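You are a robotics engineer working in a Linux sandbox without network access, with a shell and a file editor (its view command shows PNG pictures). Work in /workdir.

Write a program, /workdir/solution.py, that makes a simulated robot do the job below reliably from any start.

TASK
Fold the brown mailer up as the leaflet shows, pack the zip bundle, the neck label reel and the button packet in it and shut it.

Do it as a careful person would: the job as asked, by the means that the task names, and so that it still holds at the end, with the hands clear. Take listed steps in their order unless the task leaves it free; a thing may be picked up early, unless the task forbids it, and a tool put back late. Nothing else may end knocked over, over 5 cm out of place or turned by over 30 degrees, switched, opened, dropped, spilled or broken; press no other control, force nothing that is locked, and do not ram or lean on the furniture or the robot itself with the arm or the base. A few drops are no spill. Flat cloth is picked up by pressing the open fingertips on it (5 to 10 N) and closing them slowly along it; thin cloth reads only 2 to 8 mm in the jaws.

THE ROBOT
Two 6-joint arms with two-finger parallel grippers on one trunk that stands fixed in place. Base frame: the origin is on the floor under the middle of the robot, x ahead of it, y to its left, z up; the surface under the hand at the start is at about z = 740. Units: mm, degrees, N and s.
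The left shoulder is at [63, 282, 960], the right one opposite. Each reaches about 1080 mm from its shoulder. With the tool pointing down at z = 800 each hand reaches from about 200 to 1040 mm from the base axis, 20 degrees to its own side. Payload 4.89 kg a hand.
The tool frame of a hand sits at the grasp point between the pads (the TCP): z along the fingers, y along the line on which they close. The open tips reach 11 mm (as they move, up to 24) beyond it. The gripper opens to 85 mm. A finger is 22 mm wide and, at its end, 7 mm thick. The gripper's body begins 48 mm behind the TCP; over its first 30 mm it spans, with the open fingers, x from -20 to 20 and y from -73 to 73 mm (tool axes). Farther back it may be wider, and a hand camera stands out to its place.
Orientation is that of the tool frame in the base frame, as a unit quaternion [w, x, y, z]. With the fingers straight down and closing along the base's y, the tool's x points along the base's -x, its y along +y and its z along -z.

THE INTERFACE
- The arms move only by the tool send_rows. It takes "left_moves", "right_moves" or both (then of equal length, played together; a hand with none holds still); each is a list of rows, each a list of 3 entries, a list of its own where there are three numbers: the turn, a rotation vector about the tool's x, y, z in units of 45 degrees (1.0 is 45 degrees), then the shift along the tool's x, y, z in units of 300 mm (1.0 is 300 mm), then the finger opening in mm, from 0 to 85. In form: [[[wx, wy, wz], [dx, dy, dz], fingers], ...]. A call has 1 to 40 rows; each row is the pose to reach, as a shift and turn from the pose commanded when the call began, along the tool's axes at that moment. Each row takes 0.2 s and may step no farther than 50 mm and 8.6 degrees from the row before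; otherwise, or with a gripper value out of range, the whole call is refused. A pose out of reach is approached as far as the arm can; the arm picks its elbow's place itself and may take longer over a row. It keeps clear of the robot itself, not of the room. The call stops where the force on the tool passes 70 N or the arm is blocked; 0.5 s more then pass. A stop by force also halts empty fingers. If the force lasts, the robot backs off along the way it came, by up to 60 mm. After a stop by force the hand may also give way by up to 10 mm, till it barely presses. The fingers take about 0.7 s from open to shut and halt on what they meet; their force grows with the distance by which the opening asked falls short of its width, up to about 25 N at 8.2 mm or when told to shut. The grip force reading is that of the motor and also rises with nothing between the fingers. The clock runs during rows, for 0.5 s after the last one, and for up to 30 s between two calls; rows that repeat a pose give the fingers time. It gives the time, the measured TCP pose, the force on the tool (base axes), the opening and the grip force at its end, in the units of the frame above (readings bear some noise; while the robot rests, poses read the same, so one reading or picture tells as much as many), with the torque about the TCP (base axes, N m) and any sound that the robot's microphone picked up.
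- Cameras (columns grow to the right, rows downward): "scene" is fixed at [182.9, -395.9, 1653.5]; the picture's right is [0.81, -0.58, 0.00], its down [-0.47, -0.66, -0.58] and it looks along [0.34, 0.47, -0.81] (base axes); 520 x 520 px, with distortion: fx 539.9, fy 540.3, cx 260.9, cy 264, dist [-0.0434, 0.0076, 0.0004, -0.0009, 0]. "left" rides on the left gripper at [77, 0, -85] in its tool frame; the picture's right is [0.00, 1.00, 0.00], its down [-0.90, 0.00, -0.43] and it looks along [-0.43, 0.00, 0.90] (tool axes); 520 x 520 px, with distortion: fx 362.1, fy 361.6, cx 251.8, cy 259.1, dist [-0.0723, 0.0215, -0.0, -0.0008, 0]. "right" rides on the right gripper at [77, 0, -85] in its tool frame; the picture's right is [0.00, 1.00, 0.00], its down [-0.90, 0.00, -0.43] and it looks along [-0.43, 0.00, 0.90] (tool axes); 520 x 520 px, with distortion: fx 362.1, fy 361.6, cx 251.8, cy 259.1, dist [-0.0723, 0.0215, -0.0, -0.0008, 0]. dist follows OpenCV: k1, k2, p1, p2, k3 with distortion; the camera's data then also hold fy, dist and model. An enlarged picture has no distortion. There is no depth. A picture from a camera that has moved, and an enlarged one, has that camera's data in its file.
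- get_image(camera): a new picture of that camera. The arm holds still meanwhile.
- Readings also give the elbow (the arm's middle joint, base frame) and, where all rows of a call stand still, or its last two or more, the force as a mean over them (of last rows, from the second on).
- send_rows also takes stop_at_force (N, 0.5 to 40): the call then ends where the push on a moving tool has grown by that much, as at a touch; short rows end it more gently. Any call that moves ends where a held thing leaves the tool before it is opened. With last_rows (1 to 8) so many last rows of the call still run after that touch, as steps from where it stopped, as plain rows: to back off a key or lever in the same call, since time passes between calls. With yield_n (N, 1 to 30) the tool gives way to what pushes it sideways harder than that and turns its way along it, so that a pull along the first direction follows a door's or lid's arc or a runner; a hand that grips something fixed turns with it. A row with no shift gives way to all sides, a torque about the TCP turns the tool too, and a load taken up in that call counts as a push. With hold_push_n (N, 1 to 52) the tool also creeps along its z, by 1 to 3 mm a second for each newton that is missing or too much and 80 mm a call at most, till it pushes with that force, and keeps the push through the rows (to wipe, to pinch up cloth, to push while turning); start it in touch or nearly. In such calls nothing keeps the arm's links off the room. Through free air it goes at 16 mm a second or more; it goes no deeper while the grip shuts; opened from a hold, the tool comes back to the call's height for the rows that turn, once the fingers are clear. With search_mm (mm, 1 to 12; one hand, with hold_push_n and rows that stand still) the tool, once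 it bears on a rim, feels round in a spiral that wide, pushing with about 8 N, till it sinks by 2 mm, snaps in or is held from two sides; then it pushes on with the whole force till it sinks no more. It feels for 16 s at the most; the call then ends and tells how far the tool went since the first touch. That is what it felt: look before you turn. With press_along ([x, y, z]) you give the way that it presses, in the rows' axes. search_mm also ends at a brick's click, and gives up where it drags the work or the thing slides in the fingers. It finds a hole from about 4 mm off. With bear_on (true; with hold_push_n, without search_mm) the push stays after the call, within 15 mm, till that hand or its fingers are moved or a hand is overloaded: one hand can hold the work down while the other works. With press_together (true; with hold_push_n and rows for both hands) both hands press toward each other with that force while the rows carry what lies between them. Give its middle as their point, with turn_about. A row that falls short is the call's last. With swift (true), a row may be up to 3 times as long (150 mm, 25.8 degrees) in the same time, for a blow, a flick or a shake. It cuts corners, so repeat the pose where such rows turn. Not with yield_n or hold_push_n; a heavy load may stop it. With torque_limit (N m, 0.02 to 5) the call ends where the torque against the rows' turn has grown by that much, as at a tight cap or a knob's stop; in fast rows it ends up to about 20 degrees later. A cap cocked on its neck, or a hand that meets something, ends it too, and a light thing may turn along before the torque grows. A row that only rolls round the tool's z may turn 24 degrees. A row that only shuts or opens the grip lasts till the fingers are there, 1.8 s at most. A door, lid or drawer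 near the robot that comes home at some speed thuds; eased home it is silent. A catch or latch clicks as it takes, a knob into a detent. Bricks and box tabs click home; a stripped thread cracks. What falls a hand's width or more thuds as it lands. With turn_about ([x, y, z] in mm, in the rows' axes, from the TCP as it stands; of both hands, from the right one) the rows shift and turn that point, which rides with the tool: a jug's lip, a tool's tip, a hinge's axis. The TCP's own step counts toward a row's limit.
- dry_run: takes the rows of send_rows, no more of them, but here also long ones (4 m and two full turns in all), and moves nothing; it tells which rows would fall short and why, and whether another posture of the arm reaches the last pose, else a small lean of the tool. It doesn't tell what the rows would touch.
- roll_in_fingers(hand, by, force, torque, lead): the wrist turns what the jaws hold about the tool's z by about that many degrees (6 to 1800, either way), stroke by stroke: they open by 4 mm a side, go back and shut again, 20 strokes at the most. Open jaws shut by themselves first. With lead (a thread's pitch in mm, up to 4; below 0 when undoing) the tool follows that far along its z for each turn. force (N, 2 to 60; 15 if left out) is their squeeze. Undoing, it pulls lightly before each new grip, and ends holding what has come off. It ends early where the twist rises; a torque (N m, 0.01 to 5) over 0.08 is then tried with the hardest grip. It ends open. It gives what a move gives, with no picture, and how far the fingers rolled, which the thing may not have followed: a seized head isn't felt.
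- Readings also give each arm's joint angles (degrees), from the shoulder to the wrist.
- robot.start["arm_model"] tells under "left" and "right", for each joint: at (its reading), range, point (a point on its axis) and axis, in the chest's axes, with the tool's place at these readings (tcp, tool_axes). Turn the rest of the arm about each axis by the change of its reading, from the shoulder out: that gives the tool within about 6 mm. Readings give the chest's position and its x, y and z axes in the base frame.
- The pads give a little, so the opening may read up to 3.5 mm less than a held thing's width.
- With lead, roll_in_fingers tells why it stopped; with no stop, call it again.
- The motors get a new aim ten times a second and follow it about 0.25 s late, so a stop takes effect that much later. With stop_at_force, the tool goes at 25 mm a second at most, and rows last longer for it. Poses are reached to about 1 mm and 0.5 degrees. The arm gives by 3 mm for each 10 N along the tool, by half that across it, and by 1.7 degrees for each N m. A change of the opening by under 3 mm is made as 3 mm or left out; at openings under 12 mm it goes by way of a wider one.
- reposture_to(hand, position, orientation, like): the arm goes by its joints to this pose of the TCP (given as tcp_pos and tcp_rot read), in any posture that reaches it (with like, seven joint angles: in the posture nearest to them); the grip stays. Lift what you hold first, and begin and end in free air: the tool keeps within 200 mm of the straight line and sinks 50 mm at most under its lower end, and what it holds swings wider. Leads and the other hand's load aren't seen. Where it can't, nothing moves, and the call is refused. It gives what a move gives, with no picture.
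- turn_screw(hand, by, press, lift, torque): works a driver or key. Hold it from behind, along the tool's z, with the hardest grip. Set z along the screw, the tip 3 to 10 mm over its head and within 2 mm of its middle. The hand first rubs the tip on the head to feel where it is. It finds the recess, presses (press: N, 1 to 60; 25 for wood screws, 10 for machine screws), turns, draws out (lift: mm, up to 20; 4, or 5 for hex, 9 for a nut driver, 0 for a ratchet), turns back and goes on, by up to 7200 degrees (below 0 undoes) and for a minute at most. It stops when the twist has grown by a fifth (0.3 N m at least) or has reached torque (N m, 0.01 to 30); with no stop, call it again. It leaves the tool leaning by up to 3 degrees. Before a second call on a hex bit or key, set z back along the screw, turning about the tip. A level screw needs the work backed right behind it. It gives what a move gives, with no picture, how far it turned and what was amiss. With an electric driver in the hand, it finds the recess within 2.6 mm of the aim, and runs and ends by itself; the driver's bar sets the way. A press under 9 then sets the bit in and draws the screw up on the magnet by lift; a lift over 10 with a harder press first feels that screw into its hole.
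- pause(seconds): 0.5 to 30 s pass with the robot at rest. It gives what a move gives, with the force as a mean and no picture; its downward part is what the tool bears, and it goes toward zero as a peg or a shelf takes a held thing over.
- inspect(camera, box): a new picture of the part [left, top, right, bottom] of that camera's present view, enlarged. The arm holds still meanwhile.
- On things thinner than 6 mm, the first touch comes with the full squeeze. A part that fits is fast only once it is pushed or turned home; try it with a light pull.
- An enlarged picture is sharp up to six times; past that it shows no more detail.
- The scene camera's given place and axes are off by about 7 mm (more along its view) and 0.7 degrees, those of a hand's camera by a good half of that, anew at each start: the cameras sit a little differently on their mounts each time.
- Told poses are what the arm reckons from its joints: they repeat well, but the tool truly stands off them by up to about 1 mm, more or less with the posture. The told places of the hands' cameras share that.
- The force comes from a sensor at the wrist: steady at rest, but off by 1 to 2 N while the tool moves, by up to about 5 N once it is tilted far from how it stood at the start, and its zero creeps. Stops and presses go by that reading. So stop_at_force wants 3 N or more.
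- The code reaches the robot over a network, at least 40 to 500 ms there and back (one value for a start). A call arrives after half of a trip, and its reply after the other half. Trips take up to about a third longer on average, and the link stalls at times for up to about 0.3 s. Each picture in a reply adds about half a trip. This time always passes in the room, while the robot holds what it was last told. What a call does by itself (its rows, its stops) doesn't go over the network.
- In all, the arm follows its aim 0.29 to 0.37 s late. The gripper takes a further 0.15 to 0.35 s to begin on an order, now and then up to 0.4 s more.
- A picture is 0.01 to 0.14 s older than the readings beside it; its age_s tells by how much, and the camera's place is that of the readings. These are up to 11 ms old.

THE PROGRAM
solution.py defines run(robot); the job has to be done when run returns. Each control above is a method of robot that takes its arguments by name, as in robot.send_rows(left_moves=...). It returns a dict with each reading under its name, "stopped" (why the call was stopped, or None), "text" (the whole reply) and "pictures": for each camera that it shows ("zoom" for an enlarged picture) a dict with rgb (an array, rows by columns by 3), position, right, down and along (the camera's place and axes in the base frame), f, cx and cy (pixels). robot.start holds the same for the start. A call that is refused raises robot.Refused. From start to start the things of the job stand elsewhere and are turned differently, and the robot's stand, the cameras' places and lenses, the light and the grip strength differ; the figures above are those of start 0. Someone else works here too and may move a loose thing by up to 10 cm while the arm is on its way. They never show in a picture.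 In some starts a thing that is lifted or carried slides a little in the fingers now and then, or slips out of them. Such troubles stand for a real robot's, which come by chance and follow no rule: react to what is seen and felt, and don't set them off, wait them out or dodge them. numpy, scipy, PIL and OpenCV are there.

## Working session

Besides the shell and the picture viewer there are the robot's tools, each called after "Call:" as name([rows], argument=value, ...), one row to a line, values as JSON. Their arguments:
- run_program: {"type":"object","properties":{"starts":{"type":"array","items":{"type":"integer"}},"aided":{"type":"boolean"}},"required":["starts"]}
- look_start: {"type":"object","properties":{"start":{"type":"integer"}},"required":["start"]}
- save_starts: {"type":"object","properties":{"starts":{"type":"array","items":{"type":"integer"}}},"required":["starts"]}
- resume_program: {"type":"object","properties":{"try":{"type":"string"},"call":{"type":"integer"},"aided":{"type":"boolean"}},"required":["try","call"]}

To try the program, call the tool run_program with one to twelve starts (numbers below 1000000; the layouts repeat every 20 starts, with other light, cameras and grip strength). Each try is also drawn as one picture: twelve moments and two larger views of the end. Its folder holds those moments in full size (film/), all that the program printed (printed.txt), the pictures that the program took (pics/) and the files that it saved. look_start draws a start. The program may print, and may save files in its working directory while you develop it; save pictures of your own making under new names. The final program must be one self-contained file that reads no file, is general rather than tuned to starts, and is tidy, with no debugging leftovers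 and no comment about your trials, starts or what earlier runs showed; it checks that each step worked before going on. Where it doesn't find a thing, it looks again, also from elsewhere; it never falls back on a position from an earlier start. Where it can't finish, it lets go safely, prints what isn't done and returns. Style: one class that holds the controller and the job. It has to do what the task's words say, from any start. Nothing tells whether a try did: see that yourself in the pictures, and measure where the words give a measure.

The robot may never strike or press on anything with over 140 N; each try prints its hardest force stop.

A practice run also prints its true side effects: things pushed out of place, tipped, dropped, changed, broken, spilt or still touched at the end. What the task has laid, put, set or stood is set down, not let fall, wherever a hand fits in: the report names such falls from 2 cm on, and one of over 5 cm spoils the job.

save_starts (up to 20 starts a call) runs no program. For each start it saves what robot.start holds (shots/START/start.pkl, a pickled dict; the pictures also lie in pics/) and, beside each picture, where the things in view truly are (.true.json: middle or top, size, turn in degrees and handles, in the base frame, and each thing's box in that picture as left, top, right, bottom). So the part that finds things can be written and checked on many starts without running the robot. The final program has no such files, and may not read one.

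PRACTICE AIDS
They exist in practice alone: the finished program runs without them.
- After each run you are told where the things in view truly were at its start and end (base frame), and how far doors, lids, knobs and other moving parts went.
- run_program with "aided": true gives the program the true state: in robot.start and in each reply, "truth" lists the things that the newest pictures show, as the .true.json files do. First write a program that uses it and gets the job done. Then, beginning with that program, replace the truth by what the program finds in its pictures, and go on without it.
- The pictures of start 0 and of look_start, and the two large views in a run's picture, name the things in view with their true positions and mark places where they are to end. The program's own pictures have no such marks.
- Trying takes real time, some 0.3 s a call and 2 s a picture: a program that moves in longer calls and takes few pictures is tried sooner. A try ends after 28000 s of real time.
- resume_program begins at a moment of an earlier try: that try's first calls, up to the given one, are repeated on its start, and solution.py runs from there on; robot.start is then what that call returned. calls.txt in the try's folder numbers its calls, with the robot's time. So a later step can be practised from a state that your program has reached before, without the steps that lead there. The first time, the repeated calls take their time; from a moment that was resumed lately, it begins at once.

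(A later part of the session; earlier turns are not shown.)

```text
truly, parts that move: brown mailer right inner wall turns from 90 (shut) to 0 (open) degrees: 0 at the start, 0 to 109.5 on the way, 86.7 at the end; brown mailer right wall top turns from 90 (shut) to 0 (open) degrees: 0 at the start, -0.1 to 99.5 on the way, 92.8 at the end; brown mailer right outer wall turns from 90 (shut) to 0 (open) degrees: -0 at the start, -0 to 90.3 on the way, 89.6 at the end; brown mailer left inner wall turns from 90 (shut) to 0 (open) degrees: 0 at the start, 0 to 103 on the way, 88.1 at the end; brown mailer left wall top turns from 90 (shut) to 0 (open) degrees: 0 at the start, 0 to 91.6 on the way, 91.3 at the end; brown mailer left outer wall turns from 90 (shut) to 0 (open) degrees: -0 at the start, -0 to 90.5 on the way, 89.6 at the end; brown mailer right back ear turns from 90 (shut) to 0 (open) degrees: 0 at the start, -1 to 146.9 on the way, 89.5 at the end; brown mailer left back ear turns from 90 (shut) to 0 (open) degrees: 0 at the start, -4.7 to 145.7 on the way, 89.5 at the end
The mailer is packed and shut.

start 76: the program ran to its end; ended at 672 s after 323 calls; force stops 0; side effects: none; picture: runs/035_start76/film.png
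truly, at the start (base frame, mm): brown mailer middle [426.0, 113.0, 741.0], turned -96.0 degrees; zip bundle middle [618.0, 430.0, 748.0], turned -19.0 degrees; brown mailer inside top [430.0, 113.0, 743.0], turned -96.0 degrees; neck label reel middle [422.0, -244.0, 748.0], turned 61.0 degrees; button packet middle [508.0, -197.0, 748.0], turned -57.0 degrees; brown mailer right inner wall middle [404.0, -92.0, 741.0], turned to 0.0 degrees (shut 90.0, open 0.0); brown mailer right wall top middle [408.0, -54.0, 741.0], turned to 0.0 degrees (shut 90.0, open 0.0); brown mailer right back ear middle [502.0, -10.0, 741.0], turned to 0.0 degrees (shut 90.0, open 0.0); brown mailer left lid wing middle [613.0, 202.0, 741.0], turned to 0.0 degrees (shut 90.0, open 0.0); brown mailer right lid wing middle [591.0, -13.0, 741.0], turned to 0.0 degrees (shut 90.0, open 0.0); brown mailer right outer wall middle [413.0, -15.0, 741.0], turned to -0.0 degrees (shut 90.0, open 0.0); brown mailer left back ear middle [526.0, 217.0, 741.0], turned to 0.0 degrees (shut 90.0, open 0.0); brown mailer left inner wall middle [448.0, 318.0, 741.0], turned to 0.0 degrees (shut 90.0, open 0.0); mailer leaflet middle [884.0, 124.0, 873.0], turned -90.0 degrees; brown mailer left wall top middle [444.0, 280.0, 741.0], turned to 0.0 degrees (shut 90.0, open 0.0); brown mailer left outer wall middle [440.0, 241.0, 741.0], turned to -0.0 degrees (shut 90.0, open 0.0)
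truly, at the end (base frame, mm): brown mailer right wall top middle [448.0, -89.0, 812.0], turned to 93.1 degrees (shut 90.0, open 0.0); brown mailer left wall top middle [446.0, 91.0, 812.0], turned to 92.9 degrees (shut 90.0, open 0.0); brown mailer right lid wing middle [449.0, -81.0, 784.0], turned to 89.2 degrees (shut 90.0, open 0.0); brown mailer left lid wing middle [448.0, 83.0, 784.0], turned to 89.9 degrees (shut 90.0, open 0.0); brown mailer lid middle [447.0, 1.0, 810.0], turned to 91.4 degrees (shut 90.0, open 0.0); brown mailer right outer wall middle [448.0, -93.0, 777.0], turned to 89.6 degrees (shut 90.0, open 0.0); brown mailer left outer wall middle [446.0, 94.0, 777.0], turned to 89.6 degrees (shut 90.0, open 0.0); brown mailer right inner wall middle [448.0, -85.0, 777.0], turned to 86.4 degrees (shut 90.0, open 0.0); brown mailer left inner wall middle [446.0, 87.0, 777.0], turned to 86.5 degrees (shut 90.0, open 0.0); brown mailer back wall middle [500.0, 1.0, 777.0], turned to 91.1 degrees (shut 90.0, open 0.0); brown mailer front wall middle [393.0, 1.0, 777.0], turned to 89.3 degrees (shut 90.0, open 0.0); brown mailer tuck flap middle [396.0, 1.0, 776.0], turned to 88.2 degrees (shut 90.0, open 0.0)
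truly, parts that move: brown mailer right inner wall turns from 90 (shut) to 0 (open) degrees: 0 at the start, 0 to 99 on the way, 86.4 at the end; brown mailer right wall top turns from 90 (shut) to 0 (open) degrees: 0 at the start, -0.1 to 99.6 on the way, 93.1 at the end; brown mailer right back ear turns from 90 (shut) to 0 (open) degrees: 0 at the start, -1 to 146.6 on the way, 89.5 at the end; brown mailer left lid wing turns from 90 (shut) to 0 (open) degrees: 0 at the start, 0 to 157.1 on the way, 89.9 at the end; brown mailer right lid wing turns from 90 (shut) to 0 (open) degrees: 0 at the start, 0 to 155.9 on the way, 89.2 at the end; brown mailer right outer wall turns from 90 (shut) to 0 (open) degrees: -0 at the start, -0 to 90.3 on the way, 89.6 at the end; brown mailer left back ear turns from 90 (shut) to 0 (open) degrees: 0 at the start, -4.5 to 146.6 on the way, 89.5 at the end; brown mailer left inner wall turns from 90 (shut) to 0 (open) degrees: 0 at the start, 0 to 109.8 on the way, 86.5 at the end
The mailer is packed and shut.

start 77: the program ran to its end; ended at 661 s after 311 calls; force stops 0; side effects: none; picture: runs/035_start77/film.png
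truly, at the start (base frame, mm): brown mailer middle [585.0, 66.0, 741.0], turned -79.0 degrees; zip bundle middle [661.0, 381.0, 748.0], turned -2.0 degrees; brown mailer inside top [589.0, 66.0, 743.0], turned -79.0 degrees; neck label reel middle [567.0, -352.0, 748.0], turned 167.0 degrees; button packet middle [585.0, -277.0, 748.0], turned -10.0 degrees; brown mailer right inner wall middle [623.0, -137.0, 741.0], turned to 0.0 degrees (shut 90.0, open 0.0); brown mailer right wall top middle [616.0, -99.0, 741.0], turned to 0.0 degrees (shut 90.0, open 0.0); brown mailer left inner wall middle [546.0, 268.0, 741.0], turned to 0.0 degrees (shut 90.0, open 0.0); brown mailer left wall top middle [553.0, 230.0, 741.0], turned to 0.0 degrees (shut 90.0, open 0.0); brown mailer left back ear middle [650.0, 194.0, 741.0], turned to 0.0 degrees (shut 90.0, open 0.0); brown mailer right outer wall middle [609.0, -61.0, 741.0], turned to -0.0 degrees (shut 90.0, open 0.0); brown mailer left outer wall middle [560.0, 192.0, 741.0], turned to -0.0 degrees (shut 90.0, open 0.0); brown mailer right back ear middle [693.0, -30.0, 741.0], turned to 0.0 degrees (shut 90.0, open 0.0); brown mailer left lid wing middle [738.0, 205.0, 741.0], turned to 0.0 degrees (shut 90.0, open 0.0); brown mailer right front ear middle [520.0, -63.0, 741.0], turned to -0.0 degrees (shut 90.0, open 0.0); brown mailer right lid wing middle [779.0, -8.0, 741.0], turned to 0.0 degrees (shut 90.0, open 0.0)
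truly, at the end (base frame, mm): brown mailer right wall top middle [523.0, -91.0, 812.0], turned to 93.1 degrees (shut 90.0, open 0.0); brown mailer left wall top middle [522.0, 89.0, 812.0], turned to 92.9 degrees (shut 90.0, open 0.0); brown mailer right lid wing middle [525.0, -83.0, 784.0], turned to 89.7 degrees (shut 90.0, open 0.0); brown mailer left lid wing middle [524.0, 81.0, 784.0], turned to 89.4 degrees (shut 90.0, open 0.0); brown mailer lid middle [523.0, -1.0, 810.0], turned to 91.4 degrees (shut 90.0, open 0.0); brown mailer right outer wall middle [523.0, -95.0, 777.0], turned to 89.6 degrees (shut 90.0, open 0.0); brown mailer left outer wall middle [522.0, 93.0, 777.0], turned to 89.6 degrees (shut 90.0, open 0.0); brown mailer right inner wall middle [523.0, -87.0, 777.0], turned to 86.3 degrees (shut 90.0, open 0.0); brown mailer left inner wall middle [522.0, 85.0, 777.0], turned to 86.5 degrees (shut 90.0, open 0.0); brown mailer back wall middle [576.0, -1.0, 777.0], turned to 91.1 degrees (shut 90.0, open 0.0); brown mailer front wall middle [468.0, -1.0, 777.0], turned to 89.3 degrees (shut 90.0, open 0.0); brown mailer tuck flap middle [471.0, -1.0, 776.0], turned to 88.2 degrees (shut 90.0, open 0.0)
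truly, parts that move: brown mailer right inner wall turns from 90 (shut) to 0 (open) degrees: 0 at the start, 0 to 109.3 on the way, 86.3 at the end; brown mailer right wall top turns from 90 (shut) to 0 (open) degrees: 0 at the start, 0 to 99.6 on the way, 93.1 at the end; brown mailer left inner wall turns from 90 (shut) to 0 (open) degrees: 0 at the start, 0 to 109.2 on the way, 86.5 at the end; brown mailer left wall top turns from 90 (shut) to 0 (open) degrees: 0 at the start, 0 to 93.1 on the way, 92.9 at the end; brown mailer left back ear turns from 90 (shut) to 0 (open) degrees: 0 at the start, -4.4 to 148 on the way, 89.5 at the end; brown mailer right outer wall turns from 90 (shut) to 0 (open) degrees: -0 at the start, -0 to 90.3 on the way, 89.6 at the end; brown mailer left outer wall turns from 90 (shut) to 0 (open) degrees: -0 at the start, -0.1 to 90.4 on the way, 89.6 at the end; brown mailer right back ear turns from 90 (shut) to 0 (open) degrees: 0 at the start, -1.1 to 146.5 on the way, 89.5 at the end
The mailer is packed and shut.

start 81: the program ran to its end; ended at 669 s after 326 calls; force stops 0; side effects: none; picture: runs/035_start81/film.png
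truly, at the start (base frame, mm): brown mailer middle [522.0, 34.0, 741.0], turned -99.0 degrees; zip bundle middle [428.0, 399.0, 748.0], turned 126.0 degrees; brown mailer inside top [526.0, 34.0, 743.0], turned -99.0 degrees; neck label reel middle [400.0, -248.0, 748.0], turned -98.0 degrees; button packet middle [542.0, -274.0, 748.0], turned 82.0 degrees; brown mailer right inner wall middle [491.0, -169.0, 741.0], turned to 0.0 degrees (shut 90.0, open 0.0); brown mailer right wall top middle [497.0, -132.0, 741.0], turned to 0.0 degrees (shut 90.0, open 0.0); brown mailer right outer wall middle [503.0, -93.0, 741.0], turned to -0.0 degrees (shut 90.0, open 0.0); brown mailer right back ear middle [592.0, -91.0, 741.0], turned to 0.0 degrees (shut 90.0, open 0.0); brown mailer left inner wall middle [553.0, 238.0, 741.0], turned to 0.0 degrees (shut 90.0, open 0.0); brown mailer left wall top middle [547.0, 200.0, 741.0], turned to 0.0 degrees (shut 90.0, open 0.0); brown mailer right front ear middle [418.0, -65.0, 741.0], turned to -0.0 degrees (shut 90.0, open 0.0); brown mailer left outer wall middle [542.0, 162.0, 741.0], turned to -0.0 degrees (shut 90.0, open 0.0); brown mailer right lid wing middle [681.0, -99.0, 741.0], turned to 0.0 degrees (shut 90.0, open 0.0); brown mailer left back ear middle [626.0, 134.0, 741.0], turned to 0.0 degrees (shut 90.0, open 0.0); brown mailer left front ear middle [452.0, 160.0, 741.0], turned to -0.0 degrees (shut 90.0, open 0.0)
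truly, at the end (base frame, mm): brown mailer right wall top middle [495.0, -90.0, 812.0], turned to 93.1 degrees (shut 90.0, open 0.0); brown mailer left wall top middle [492.0, 91.0, 812.0], turned to 92.7 degrees (shut 90.0, open 0.0); brown mailer right lid wing middle [497.0, -81.0, 784.0], turned to 91.6 degrees (shut 90.0, open 0.0); brown mailer left lid wing middle [494.0, 83.0, 784.0], turned to 89.2 degrees (shut 90.0, open 0.0); brown mailer lid middle [494.0, 1.0, 810.0], turned to 91.4 degrees (shut 90.0, open 0.0); brown mailer right outer wall middle [495.0, -93.0, 777.0], turned to 89.6 degrees (shut 90.0, open 0.0); brown mailer left outer wall middle [492.0, 94.0, 777.0], turned to 89.6 degrees (shut 90.0, open 0.0); brown mailer right inner wall middle [495.0, -86.0, 777.0], turned to 86.3 degrees (shut 90.0, open 0.0); brown mailer left inner wall middle [492.0, 87.0, 777.0], turned to 86.7 degrees (shut 90.0, open 0.0); brown mailer back wall middle [547.0, 1.0, 777.0], turned to 91.1 degrees (shut 90.0, open 0.0); brown mailer front wall middle [439.0, 0.0, 777.0], turned to 89.3 degrees (shut 90.0, open 0.0); brown mailer tuck flap middle [442.0, 0.0, 776.0], turned to 88.2 degrees (shut 90.0, open 0.0)
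truly, parts that move: brown mailer right inner wall turns from 90 (shut) to 0 (open) degrees: 0 at the start, 0 to 109.3 on the way, 86.3 at the end; brown mailer right wall top turns from 90 (shut) to 0 (open) degrees: 0 at the start, 0 to 99.5 on the way, 93.1 at the end; brown mailer right outer wall turns from 90 (shut) to 0 (open) degrees: -0 at the start, -6 to 90.4 on the way, 89.6 at the end; brown mailer right back ear turns from 90 (shut) to 0 (open) degrees: 0 at the start, -1 to 148.1 on the way, 89.5 at the end; brown mailer left inner wall turns from 90 (shut) to 0 (open) degrees: 0 at the start, 0 to 109.8 on the way, 86.7 at the end; brown mailer left wall top turns from 90 (shut) to 0 (open) degrees: 0 at the start, -0.4 to 93 on the way, 92.7 at the end; brown mailer right front ear turns from 90 (shut) to 0 (open) degrees: -0 at the start, -8.5 to 149.3 on the way, 89.5 at the end; brown mailer left outer wall turns from 90 (shut) to 0 (open) degrees: -0 at the start, -0.2 to 90.3 on the way, 89.6 at the end
The mailer is packed and shut.

start 86: the program ran to its end; ended at 690 s after 326 calls; force stops 0; side effects: none; picture: runs/035_start86/film.png
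truly, at the start (base frame, mm): brown mailer middle [457.0, 30.0, 741.0], turned -71.0 degrees; zip bundle middle [480.0, 335.0, 748.0], turned -152.0 degrees; brown mailer inside top [461.0, 32.0, 743.0], turned -71.0 degrees; neck label reel middle [657.0, -231.0, 748.0], turned -2.0 degrees; button packet middle [653.0, -349.0, 748.0], turned -161.0 degrees; brown mailer left back ear middle [503.0, 167.0, 741.0], turned to 0.0 degrees (shut 90.0, open 0.0); brown mailer left lid wing middle [588.0, 191.0, 741.0], turned to 0.0 degrees (shut 90.0, open 0.0); brown mailer back wall middle [542.0, 60.0, 741.0], turned to -0.0 degrees (shut 90.0, open 0.0); brown mailer left outer wall middle [414.0, 152.0, 741.0], turned to -0.0 degrees (shut 90.0, open 0.0); brown mailer lid middle [625.0, 89.0, 741.0], turned to -0.0 degrees (shut 90.0, open 0.0); brown mailer left wall top middle [402.0, 188.0, 741.0], turned to 0.0 degrees (shut 90.0, open 0.0); brown mailer left inner wall middle [389.0, 225.0, 741.0], turned to 0.0 degrees (shut 90.0, open 0.0); brown mailer tuck flap middle [704.0, 117.0, 741.0], turned to -0.0 degrees (shut 90.0, open 0.0); brown mailer right inner wall middle [526.0, -164.0, 741.0], turned to 0.0 degrees (shut 90.0, open 0.0); brown mailer left front ear middle [336.0, 108.0, 741.0], turned to -0.0 degrees (shut 90.0, open 0.0); brown mailer right wall top middle [513.0, -128.0, 741.0], turned to 0.0 degrees (shut 90.0, open 0.0)
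truly, at the end (base frame, mm): brown mailer left wall top middle [495.0, 90.0, 812.0], turned to 90.8 degrees (shut 90.0, open 0.0); brown mailer right wall top middle [495.0, -90.0, 812.0], turned to 93.0 degrees (shut 90.0, open 0.0); brown mailer left lid wing middle [496.0, 82.0, 784.0], turned to 90.0 degrees (shut 90.0, open 0.0); brown mailer right lid wing middle [497.0, -82.0, 784.0], turned to 90.2 degrees (shut 90.0, open 0.0); brown mailer lid middle [495.0, 0.0, 810.0], turned to 91.4 degrees (shut 90.0, open 0.0); brown mailer left outer wall middle [495.0, 93.0, 777.0], turned to 89.6 degrees (shut 90.0, open 0.0); brown mailer right outer wall middle [495.0, -94.0, 777.0], turned to 89.6 degrees (shut 90.0, open 0.0); brown mailer left inner wall middle [495.0, 86.0, 777.0], turned to 88.6 degrees (shut 90.0, open 0.0); brown mailer right inner wall middle [495.0, -87.0, 777.0], turned to 86.4 degrees (shut 90.0, open 0.0); brown mailer back wall middle [548.0, 0.0, 777.0], turned to 91.1 degrees (shut 90.0, open 0.0); brown mailer front wall middle [440.0, 0.0, 777.0], turned to 89.3 degrees (shut 90.0, open 0.0); brown mailer tuck flap middle [443.0, 0.0, 776.0], turned to 88.2 degrees (shut 90.0, open 0.0)
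truly, parts that move: brown mailer left back ear turns from 90 (shut) to 0 (open) degrees: 0 at the start, -4.7 to 147 on the way, 89.5 at the end; brown mailer left lid wing turns from 90 (shut) to 0 (open) degrees: 0 at the start, 0 to 156.9 on the way, 90 at the end; brown mailer back wall turns from 90 (shut) to 0 (open) degrees: -0 at the start, -0 to 91.1 on the way, 91.1 at the end; brown mailer left outer wall turns from 90 (shut) to 0 (open) degrees: -0 at the start, -0 to 90.5 on the way, 89.6 at the end; brown mailer lid turns from 90 (shut) to 0 (open) degrees: -0 at the start, -2 to 91.5 on the way, 91.4 at the end; brown mailer left wall top turns from 90 (shut) to 0 (open) degrees: 0 at the start, -0.3 to 91.1 on the way, 90.8 at the end; brown mailer left inner wall turns from 90 (shut) to 0 (open) degrees: 0 at the start, 0 to 109.6 on the way, 88.6 at the end; brown mailer tuck flap turns from 90 (shut) to 0 (open) degrees: -0 at the start, -0.2 to 116.2 on the way, 88.2 at the end
The mailer is packed and shut.

start 94: the program ran to its end; ended at 732 s after 325 calls; force stops 0; side effects: none; picture: runs/035_start94/film.png
truly, at the start (base frame, mm): brown mailer middle [489.0, 168.0, 741.0], turned -80.0 degrees; zip bundle middle [585.0, 490.0, 748.0], turned -133.0 degrees; brown mailer inside top [493.0, 168.0, 743.0], turned -80.0 degrees; neck label reel middle [462.0, -208.0, 748.0], turned 50.0 degrees; button packet middle [675.0, -11.0, 748.0], turned -162.0 degrees; brown mailer right inner wall middle [523.0, -36.0, 741.0], turned to 0.0 degrees (shut 90.0, open 0.0); brown mailer right wall top middle [517.0, 2.0, 741.0], turned to 0.0 degrees (shut 90.0, open 0.0); brown mailer right outer wall middle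 [510.0, 40.0, 741.0], turned to -0.0 degrees (shut 90.0, open 0.0); brown mailer right back ear middle [595.0, 70.0, 741.0], turned to 0.0 degrees (shut 90.0, open 0.0); brown mailer right front ear middle [421.0, 41.0, 741.0], turned to -0.0 degrees (shut 90.0, open 0.0); brown mailer right lid wing middle [681.0, 90.0, 741.0], turned to 0.0 degrees (shut 90.0, open 0.0); brown mailer back wall middle [577.0, 182.0, 741.0], turned to -0.0 degrees (shut 90.0, open 0.0); brown mailer front wall middle [401.0, 153.0, 741.0], turned to 0.0 degrees (shut 90.0, open 0.0); brown mailer left lid wing middle [645.0, 304.0, 741.0], turned to 0.0 degrees (shut 90.0, open 0.0); brown mailer lid middle [664.0, 197.0, 741.0], turned to -0.0 degrees (shut 90.0, open 0.0); brown mailer left inner wall middle [454.0, 371.0, 741.0], turned to 0.0 degrees (shut 90.0, open 0.0)
truly, at the end (base frame, mm): brown mailer right wall top middle [494.0, -91.0, 812.0], turned to 91.8 degrees (shut 90.0, open 0.0); brown mailer left wall top middle [495.0, 89.0, 812.0], turned to 91.2 degrees (shut 90.0, open 0.0); brown mailer right lid wing middle [496.0, -83.0, 784.0], turned to 90.3 degrees (shut 90.0, open 0.0); brown mailer left lid wing middle [497.0, 81.0, 784.0], turned to 90.5 degrees (shut 90.0, open 0.0); brown mailer lid middle [495.0, -1.0, 810.0], turned to 91.4 degrees (shut 90.0, open 0.0); brown mailer right outer wall middle [494.0, -95.0, 777.0], turned to 89.6 degrees (shut 90.0, open 0.0); brown mailer left outer wall middle [495.0, 92.0, 777.0], turned to 89.6 degrees (shut 90.0, open 0.0); brown mailer right inner wall middle [494.0, -88.0, 777.0], turned to 87.6 degrees (shut 90.0, open 0.0); brown mailer left inner wall middle [495.0, 85.0, 777.0], turned to 88.2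 degrees (shut 90.0, open 0.0); brown mailer back wall middle [548.0, -1.0, 777.0], turned to 91.1 degrees (shut 90.0, open 0.0); brown mailer front wall middle [440.0, -1.0, 777.0], turned to 89.3 degrees (shut 90.0, open 0.0); brown mailer tuck flap middle [443.0, -1.0, 776.0], turned to 88.2 degrees (shut 90.0, open 0.0)
truly, parts that move: brown mailer right inner wall turns from 90 (shut) to 0 (open) degrees: 0 at the start, 0 to 109.7 on the way, 87.6 at the end; brown mailer right wall top turns from 90 (shut) to 0 (open) degrees: 0 at the start, -0.1 to 99.3 on the way, 91.8 at the end; brown mailer right outer wall turns from 90 (shut) to 0 (open) degrees: -0 at the start, -0 to 90.3 on the way, 89.6 at the end; brown mailer right back ear turns from 90 (shut) to 0 (open) degrees: 0 at the start, -1 to 144.5 on the way, 89.5 at the end; brown mailer right front ear turns from 90 (shut) to 0 (open) degrees: -0 at the start, -8.3 to 146.5 on the way, 89.5 at the end; brown mailer right lid wing turns from 90 (shut) to 0 (open) degrees: 0 at the start, 0 to 157.3 on the way, 90.3 at the end; brown mailer back wall turns from 90 (shut) to 0 (open) degrees: -0 at the start, -0 to 91.1 on the way, 91.1 at the end; brown mailer front wall turns from 90 (shut) to 0 (open) degrees: 0 at the start, 0 to 139.1 on the way, 89.3 at the end
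The mailer is packed and shut.

start 99: the program ran to its end; ended at 670 s after 323 calls; force stops 0; side effects: none; picture: runs/035_start99/film.png
truly, at the start (base frame, mm): brown mailer middle [452.0, 6.0, 741.0], turned -104.0 degrees; zip bundle middle [456.0, 462.0, 748.0], turned 104.0 degrees; brown mailer inside top [456.0, 5.0, 743.0], turned -104.0 degrees; neck label reel middle [556.0, -275.0, 748.0], turned -155.0 degrees; button packet middle [674.0, -262.0, 748.0], turned -112.0 degrees; brown mailer left inner wall middle [503.0, 205.0, 741.0], turned to 0.0 degrees (shut 90.0, open 0.0); brown mailer right back ear middle [509.0, -126.0, 741.0], turned to 0.0 degrees (shut 90.0, open 0.0); brown mailer right inner wall middle [401.0, -194.0, 741.0], turned to 0.0 degrees (shut 90.0, open 0.0); brown mailer right lid wing middle [596.0, -143.0, 741.0], turned to 0.0 degrees (shut 90.0, open 0.0); brown mailer left wall top middle [494.0, 168.0, 741.0], turned to 0.0 degrees (shut 90.0, open 0.0); brown mailer right wall top middle [410.0, -157.0, 741.0], turned to 0.0 degrees (shut 90.0, open 0.0); brown mailer right outer wall middle [420.0, -119.0, 741.0], turned to -0.0 degrees (shut 90.0, open 0.0); brown mailer left outer wall middle [484.0, 131.0, 741.0], turned to -0.0 degrees (shut 90.0, open 0.0); brown mailer left back ear middle [566.0, 94.0, 741.0], turned to 0.0 degrees (shut 90.0, open 0.0); brown mailer left lid wing middle [650.0, 67.0, 741.0], turned to 0.0 degrees (shut 90.0, open 0.0); brown mailer back wall middle [539.0, -17.0, 741.0], turned to -0.0 degrees (shut 90.0, open 0.0)
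truly, at the end (base frame, mm): brown mailer right wall top middle [445.0, -91.0, 812.0], turned to 93.1 degrees (shut 90.0, open 0.0); brown mailer left wall top middle [444.0, 90.0, 812.0], turned to 92.4 degrees (shut 90.0, open 0.0); brown mailer right lid wing middle [447.0, -82.0, 784.0], turned to 90.1 degrees (shut 90.0, open 0.0); brown mailer left lid wing middle [446.0, 82.0, 784.0], turned to 89.5 degrees (shut 90.0, open 0.0); brown mailer lid middle [445.0, 0.0, 810.0], turned to 91.4 degrees (shut 90.0, open 0.0); brown mailer right outer wall middle [445.0, -94.0, 777.0], turned to 89.6 degrees (shut 90.0, open 0.0); brown mailer left outer wall middle [444.0, 93.0, 777.0], turned to 89.6 degrees (shut 90.0, open 0.0); brown mailer right inner wall middle [445.0, -87.0, 777.0], turned to 86.3 degrees (shut 90.0, open 0.0); brown mailer left inner wall middle [444.0, 86.0, 777.0], turned to 87.0 degrees (shut 90.0, open 0.0); brown mailer back wall middle [498.0, 0.0, 777.0], turned to 91.1 degrees (shut 90.0, open 0.0); brown mailer front wall middle [390.0, -1.0, 777.0], turned to 89.3 degrees (shut 90.0, open 0.0); brown mailer tuck flap middle [393.0, -1.0, 776.0], turned to 88.2 degrees (shut 90.0, open 0.0)
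truly, parts that move: brown mailer left inner wall turns from 90 (shut) to 0 (open) degrees: 0 at the start, 0 to 104.7 on the way, 87 at the end; brown mailer right back ear turns from 90 (shut) to 0 (open) degrees: 0 at the start, -1.1 to 147.5 on the way, 89.5 at the end; brown mailer right inner wall turns from 90 (shut) to 0 (open) degrees: 0 at the start, 0 to 98.9 on the way, 86.3 at the end; brown mailer right lid wing turns from 90 (shut) to 0 (open) degrees: 0 at the start, 0 to 157.3 on the way, 90.1 at the end; brown mailer left wall top turns from 90 (shut) to 0 (open) degrees: 0 at the start, -0.3 to 92.6 on the way, 92.4 at the end; brown mailer right wall top turns from 90 (shut) to 0 (open) degrees: 0 at the start, 0 to 99.6 on the way, 93.1 at the end; brown mailer right outer wall turns from 90 (shut) to 0 (open) degrees: -0 at the start, -0.1 to 90.3 on the way, 89.6 at the end; brown mailer left outer wall turns from 90 (shut) to 0 (open) degrees: -0 at the start, -0 to 90.4 on the way, 89.6 at the end
The mailer is packed and shut.
```

```bash
cd /workdir; for d in runs/035_start*; do echo "== $d: $(cat $d/printed.txt | tr '\n' '|')"; done; cat my/packed.py; python3 my/packed.py 035; echo; sed -n 1,90p runs/035_start67/calls.txt | cut -c1-200
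```

```text
== runs/035_start62: The mailer is packed and shut.|
== runs/035_start65: The mailer is packed and shut.|
== runs/035_start67: Setback: stopped in row 5 (left hand): the force on the tool passed its limit at 76 N (the readings are from after the stop); the commanded pose is now the measured one|The mailer is packed and shut.|
== runs/035_start70: The mailer is packed and shut.|
== runs/035_start71: The mailer is packed and shut.|
== runs/035_start72: The mailer is packed and shut.|
== runs/035_start76: The mailer is packed and shut.|
== runs/035_start77: The mailer is packed and shut.|
== runs/035_start81: The mailer is packed and shut.|
== runs/035_start86: The mailer is packed and shut.|
== runs/035_start94: The mailer is packed and shut.|
== runs/035_start99: The mailer is packed and shut.|
# packed.py RUN : montage of the box just before the lid is shut (left hand camera) for each start
import sys,glob,cv2,numpy as np
ims=[]
for d in sorted(glob.glob(f'/workdir/runs/{sys.argv[1]}_start*'),key=lambda d:int(d.split('start')[-1])):
    fs=[f for f in sorted(glob.glob(d+'/pics/*_left.png')) if '/000_' not in f]
    im=cv2.imread(fs[-3]); im=np.clip(im*(230/np.percentile(im,98)),0,255).astype(np.uint8)[110:400,115:405].copy()
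    cv2.putText(im,d.split('start')[-1],(4,18),0,0.6,(0,0,255),2); ims.append(im)
while len(ims)%4: ims.append(ims[0]*0)
cv2.imwrite('/workdir/my/m.png',np.vstack([np.hstack(ims[i:i+4]) for i in range(0,len(ims),4)]))

1 1.7 s send_rows
2 1.8 s get_image
3 2.0 s get_image
4 6.0 s send_rows
5 6.1 s get_image
6 6.3 s get_image
7 11.6 s send_rows
8 11.7 s get_image
9 13.5 s send_rows
10 15.5 s send_rows
11 17.6 s send_rows
12 18.8 s send_rows
13 20.8 s send_rows
14 22.4 s send_rows
15 23.8 s send_rows
16 25.4 s send_rows
17 31.0 s send_rows
18 31.1 s get_image
19 32.8 s send_rows
20 34.8 s send_rows
21 37.1 s send_rows
22 38.3 s send_rows
23 41.5 s send_rows
24 43.5 s send_rows
25 44.9 s send_rows
26 46.5 s send_rows
27 50.5 s send_rows
28 50.6 s get_image
29 52.3 s send_rows
30 54.3 s send_rows
31 56.6 s send_rows
32 57.8 s send_rows
33 61.8 s send_rows
34 63.6 s send_rows
35 65.0 s send_rows
36 66.6 s send_rows
37 70.4 s send_rows
38 70.5 s get_image
39 70.7 s get_image
40 73.7 s send_rows
41 75.8 s send_rows
42 78.0 s send_rows
43 78.9 s send_rows
44 82.6 s send_rows
45 84.5 s send_rows
46 86.4 s send_rows
47 86.5 s get_image
48 86.7 s get_image
49 89.1 s send_rows
50 91.7 s send_rows
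51 93.7 s send_rows
52 95.5 s send_rows
53 98.4 s send_rows
54 104.4 s send_rows
55 123.0 s pause
56 125.4 s send_rows
57 127.2 s send_rows
58 128.8 s send_rows
59 131.4 s send_rows
60 131.5 s get_image
61 131.7 s get_image
62 137.2 s send_rows
63 138.8 s send_rows
64 139.8 s send_rows
65 145.9 s send_rows
66 147.8 s send_rows
67 149.8 s send_rows
68 151.7 s send_rows
69 152.7 s send_rows
70 154.7 s send_rows
71 155.7 s send_rows
72 157.7 s send_rows
73 163.7 s send_rows
74 164.9 s send_rows
75 165.0 s get_image
76 165.2 s get_image
77 171.3 s send_rows
78 172.9 s send_rows
79 174.1 s send_rows
80 180.2 s send_rows
81 182.2 s send_rows
82 184.0 s send_rows
83 185.6 s send_rows
84 190.0 s send_rows
85 192.1 s send_rows
86 193.9 s send_rows
87 199.0 s send_rows
88 202.4 s send_rows
89 204.0 s send_rows
90 210.2 s send_rows
```

View /workdir/my/m.png

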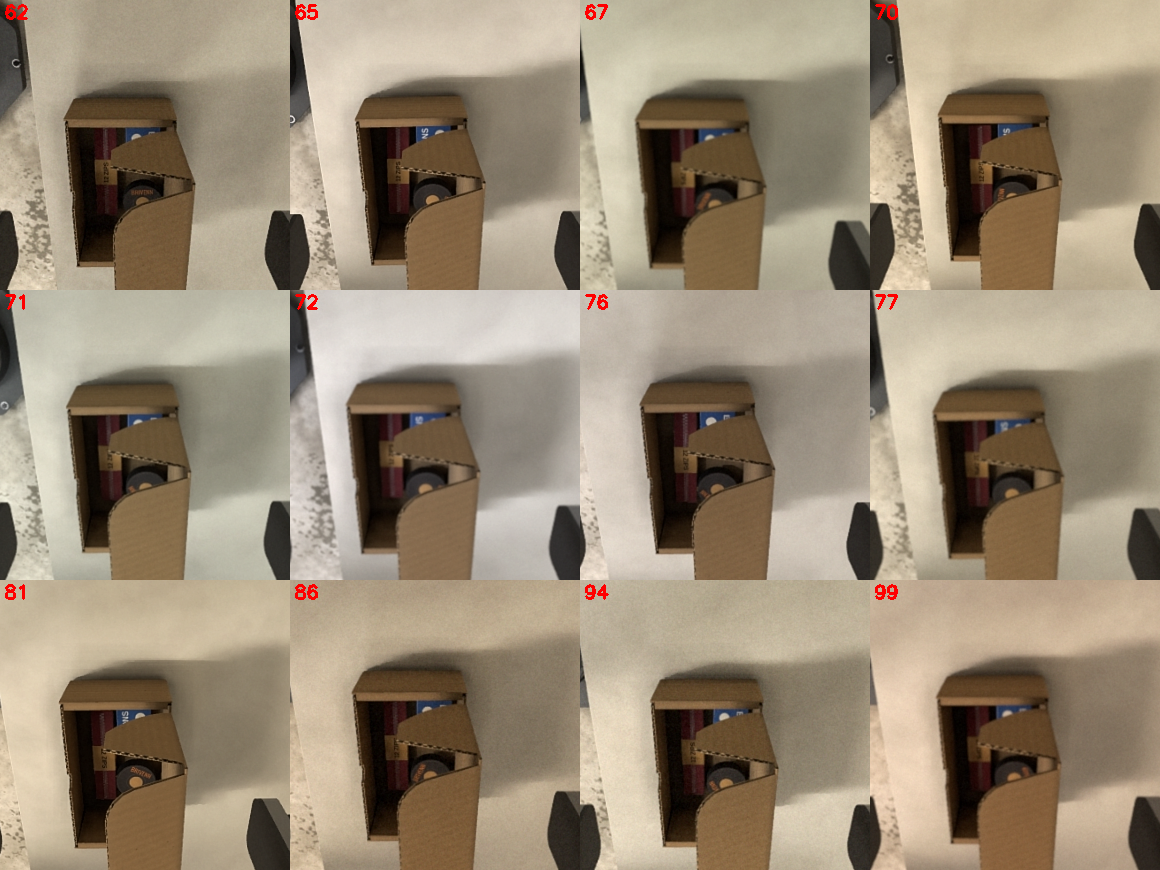

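```bash
cd /workdir; ls runs/035_start67; ls runs/035_start67/pics | grep png | tr '\n' ' '; echo; grep -v "s send_rows$" runs/035_start67/calls.txt | cut -c1-200 | tr '\n' ';'; echo; echo; grep -v "s send_rows$" runs/035_start65/calls.txt | cut -c1-200 | tr '\n' ';'; echo; grep -n "Setback\|def " solution.py | sed -n 1,200p
```

```text
calls.txt
film
film.png
pics
printed.txt
solution.py
000_left.png 000_right.png 000_scene.png 002_left.png 003_right.png 006_left.png 007_right.png 010_right.png 023_left.png 036_right.png 049_left.png 050_right.png 060_left.png 061_right.png 078_left.png 079_right.png 097_left.png 098_right.png 117_left.png 118_right.png 130_left.png 131_right.png 137_left.png 193_left.png 194_right.png 199_right.png 251_left.png 252_right.png 255_left.png 262_right.png 272_left.png 273_right.png 275_right.png 282_left.png 292_left.png 293_right.png 295_right.png 297_right.png 304_left.png 314_left.png 315_right.png 320_right.png 334_left.png 335_right.png 351_left.png 352_right.png 367_left.png 368_right.png 393_left.png 394_right.png 396_left.png 
2 1.8 s get_image;3 2.0 s get_image;5 6.1 s get_image;6 6.3 s get_image;8 11.7 s get_image;18 31.1 s get_image;28 50.6 s get_image;38 70.5 s get_image;39 70.7 s get_image;47 86.5 s get_image;48 86.7 s get_image;55 123.0 s pause;60 131.5 s get_image;61 131.7 s get_image;75 165.0 s get_image;76 165.2 s get_image;91 210.3 s get_image;92 210.5 s get_image;98 242.1 s pause;102 252.2 s get_image;103 252.3 s get_image;108 266.9 s get_image;116 289.4 s pause;124 307.6 s pause;158 370.7 s get_image;159 370.9 s get_image;164 380.8 s get_image;172 402.6 s pause;180 420.8 s pause;212 477.7 s get_image;213 477.9 s get_image;215 482.4 s get_image;222 494.2 s get_image;231 509.9 s get_image;232 510.0 s get_image;234 514.9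 s get_image;241 525.2 s get_image;250 541.7 s get_image;251 541.9 s get_image;253 548.1 s get_image;255 551.7 s get_image;262 562.6 s get_image;271 579.8 s get_image;272 580.0 s get_image;277 589.4 s get_image;281 605.1 s pause;290 623.8 s get_image;291 623.9 s get_image;301 653.2 s pause;306 665.1 s get_image;307 665.3 s get_image;317 694.2 s pause;321 704.0 s get_image;322 704.2 s get_image;342 736.5 s pause;346 743.2 s get_image;347 743.4 s get_image;349 746.3 s get_image;

2 2.0 s get_image;3 2.6 s get_image;5 7.3 s get_image;6 7.9 s get_image;8 13.9 s get_image;18 30.9 s get_image;28 51.2 s get_image;29 51.8 s get_image;37 67.9 s get_image;38 68.5 s get_image;45 105.6 s pause;50 116.1 s get_image;51 116.6 s get_image;66 165.5 s get_image;67 166.0 s get_image;73 199.7 s pause;77 210.4 s get_image;78 210.9 s get_image;83 226.1 s get_image;91 250.4 s pause;99 271.0 s pause;131 341.0 s get_image;132 341.5 s get_image;137 352.6 s get_image;145 376.4 s pause;153 396.5 s pause;185 460.6 s get_image;186 461.1 s get_image;188 465.8 s get_image;195 478.3 s get_image;204 495.9 s get_image;205 496.4 s get_image;207 502.1 s get_image;214 513.3 s get_image;223 531.8 s get_image;224 532.4 s get_image;226 537.1 s get_image;233 549.1 s get_image;242 567.5 s get_image;243 568.0 s get_image;248 578.2 s get_image;252 594.6 s pause;261 615.2 s get_image;262 615.8 s get_image;272 647.3 s pause;277 660.4 s get_image;278 661.0 s get_image;288 692.3 s pause;292 702.7 s get_image;293 703.2 s get_image;313 740.8 s pause;317 747.6 s get_image;318 748.1 s get_image;320 751.6 s get_image;
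25:def mirrored(points):
49:def sin(degrees):
53:def cos(degrees):
57:def unit(vector):
61:def turn(axis, degrees):
67:def wrapped(degrees, period=360):
71:def pointing(along, x):
78:def leaning(u=0, v=0):
83:def blend(first, second, share):
95:def angle_between(first, second):
99:def finger_reach(opening):
104:def panel_frames(angles):
122:def placed_panels(state):
129:def outer_face(name, angles, u, v):
135:class Setback(Exception):
142:    def __init__(self, robot):
157:    def measured(self, side):
161:    def opening(self, side):
164:    def resync(self, side):
168:    def note(self, reply):
172:    def wait(self, seconds):
175:    def rows_along(self, paths, speed, spin):
193:    def send(self, rows, **options):
206:    def move_both(self, paths, speed=150, spin=40):
217:                    raise Setback(stopped)
221:                raise Setback(f'the {HAND[side]} hand fell short of its pose')
223:    def move(self, side, path, speed=150, spin=40):
226:    def touch(self, side, pose, force, speed=12):
238:    def grip(self, side, opening):
242:    def in_mailer_frame(self, at):
245:    def in_base_frame(self, point):
248:    def shifted(self, pose, u=0, v=0, z=0, opening=None):
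253:    def tip(self, point, along, x, opening=0, offset=None, frame=None):
261:    def against(self, point, normal, along, x, opening, finger):
269:    def press_down(self, side, pose, force, approach):
273:            raise Setback('the holding hand did not meet the card where it should')
278:    def stop_pressing(self, side, height, outward=0):
283:    def view_pose(self, side):
286:    def stand_back(self, sides):
302:    def let_go(self):
318:    def picture(self, side):
345:    def camera(self, view, state=None):
353:    def project(camera, points):
357:    def ground_map(self, view, corner, pitch, height=TABLE):
362:    def flattened(image, homography, size, fill=0.0):
369:    def silhouette(self, camera, state, shape):
377:    def agreement(self, views, state):
383:    def search_pose(self, views, state, reach, headings):
405:    def outline_matches(self, view, state, width):
419:            def seen(local):
427:            def profile(image, distances):
446:    def fit(self, views, state, spread):
454:            def residuals(trial):
475:    def find_table_edge(self, views):
490:    def find_item(self, view, name):
526:    def low_view(self):
533:    def with_best_angles(self, views, state):
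541:    def refined(self, views, state):
548:    def look(self, sides=HAND, reach=40, low=False):
566:        raise Setback('the mailer was not found as it should be')
568:    def survey(self):
587:        raise Setback('the flat mailer was not found')
589:    def note_goods(self, views):
599:    def search_for(self, name):
611:        raise Setback(f'the {name} was not found')
615:    def grasp_pose(self, name, at, camera_way):
631:    def pick(self, name):
653:            raise Setback(f'the {name} does not stay in one place')
659:            raise Setback(f'the fingers came down on something beside the {name}')
666:    def check_hold(self):
670:            raise Setback(f'the {held.name} is not in the fingers')
672:    def carrying(self, at, way):
679:    def put_aside(self):
697:    def in_the_way(self, name):
713:    def make_room(self):
724:    def is_packed(self, name):
728:    def pack(self, name):
739:        def inside():
759:            raise Setback(f'the {name} met something on its way in')
770:    def bring_to_edge(self):
772:        def on_flap(side, share, z):
786:                    raise Setback('a fingertip did not meet the flat blank')
795:    def raise_front(self):
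797:        def push(angle, lean=28):
826:    def front_hold(self, angle, opening, frame, roll=0, about=0, lift=0, depth=30):
835:    def pinch(self, side, approach):
838:            raise Setback('the holding hand missed the wall')
840:    def pinch_front(self):
846:    def release_front(self, frame, angle):
851:    def work_place(self, heading=0.0):
854:    def lift_back(self):
859:        def under(angle, sag=1):
884:    def raise_back(self):
886:        def push(angle, bend=8):
908:    def back_hold(self, angle, opening, frame, roll=0, about=0, lift=0, out=0):
915:    def squeeze(self, side, name, angles, u, radius, yaw, opening):
929:    def turn_in(self, side, at, last):
946:            raise Setback('the fingers jammed on an ear or a wing')
948:    def fold_ear(self, side, wall):
951:        def at(angle, opening=None, farther=0, standing=max(self.box[wall], 88)):
962:    def on_inner_wall(self, side, angle, roll, lean, radius, opening=None):
975:    def raise_flap(self, side, hold):
977:        def under_end(angle, roll):
994:    def catch_flap(self, side):
1003:    def astride(self, side, opening, z):
1007:    def latch_wall(self, side):
1031:    def close_side(self, side):
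1040:            def hold(tilted=False):
1050:            def hold(tilted=False):
1082:    def bend_flap(self):
1084:        def on_flap(angle, opening, out=0):
1110:    def hold_side_wall(self):
1115:    def fold_wing(self, side):
1118:        def at(angle, opening=None, farther=0):
1140:    def open_lid(self):
1145:        def under(lid, slack=0):
1161:    def shut(self):
1165:        def caged(lid, flap, lean, slack=0):
1174:        def on_lid(lid, radius):
1208:    def attempt(self, step, *arguments):
1219:            except (Setback, self.robot.Refused) as trouble:
1220:                print('Setback:', trouble)
1224:    def do_job(self):
1242:        except (Setback, self.robot.Refused) as trouble:
1247:def run(robot):
```

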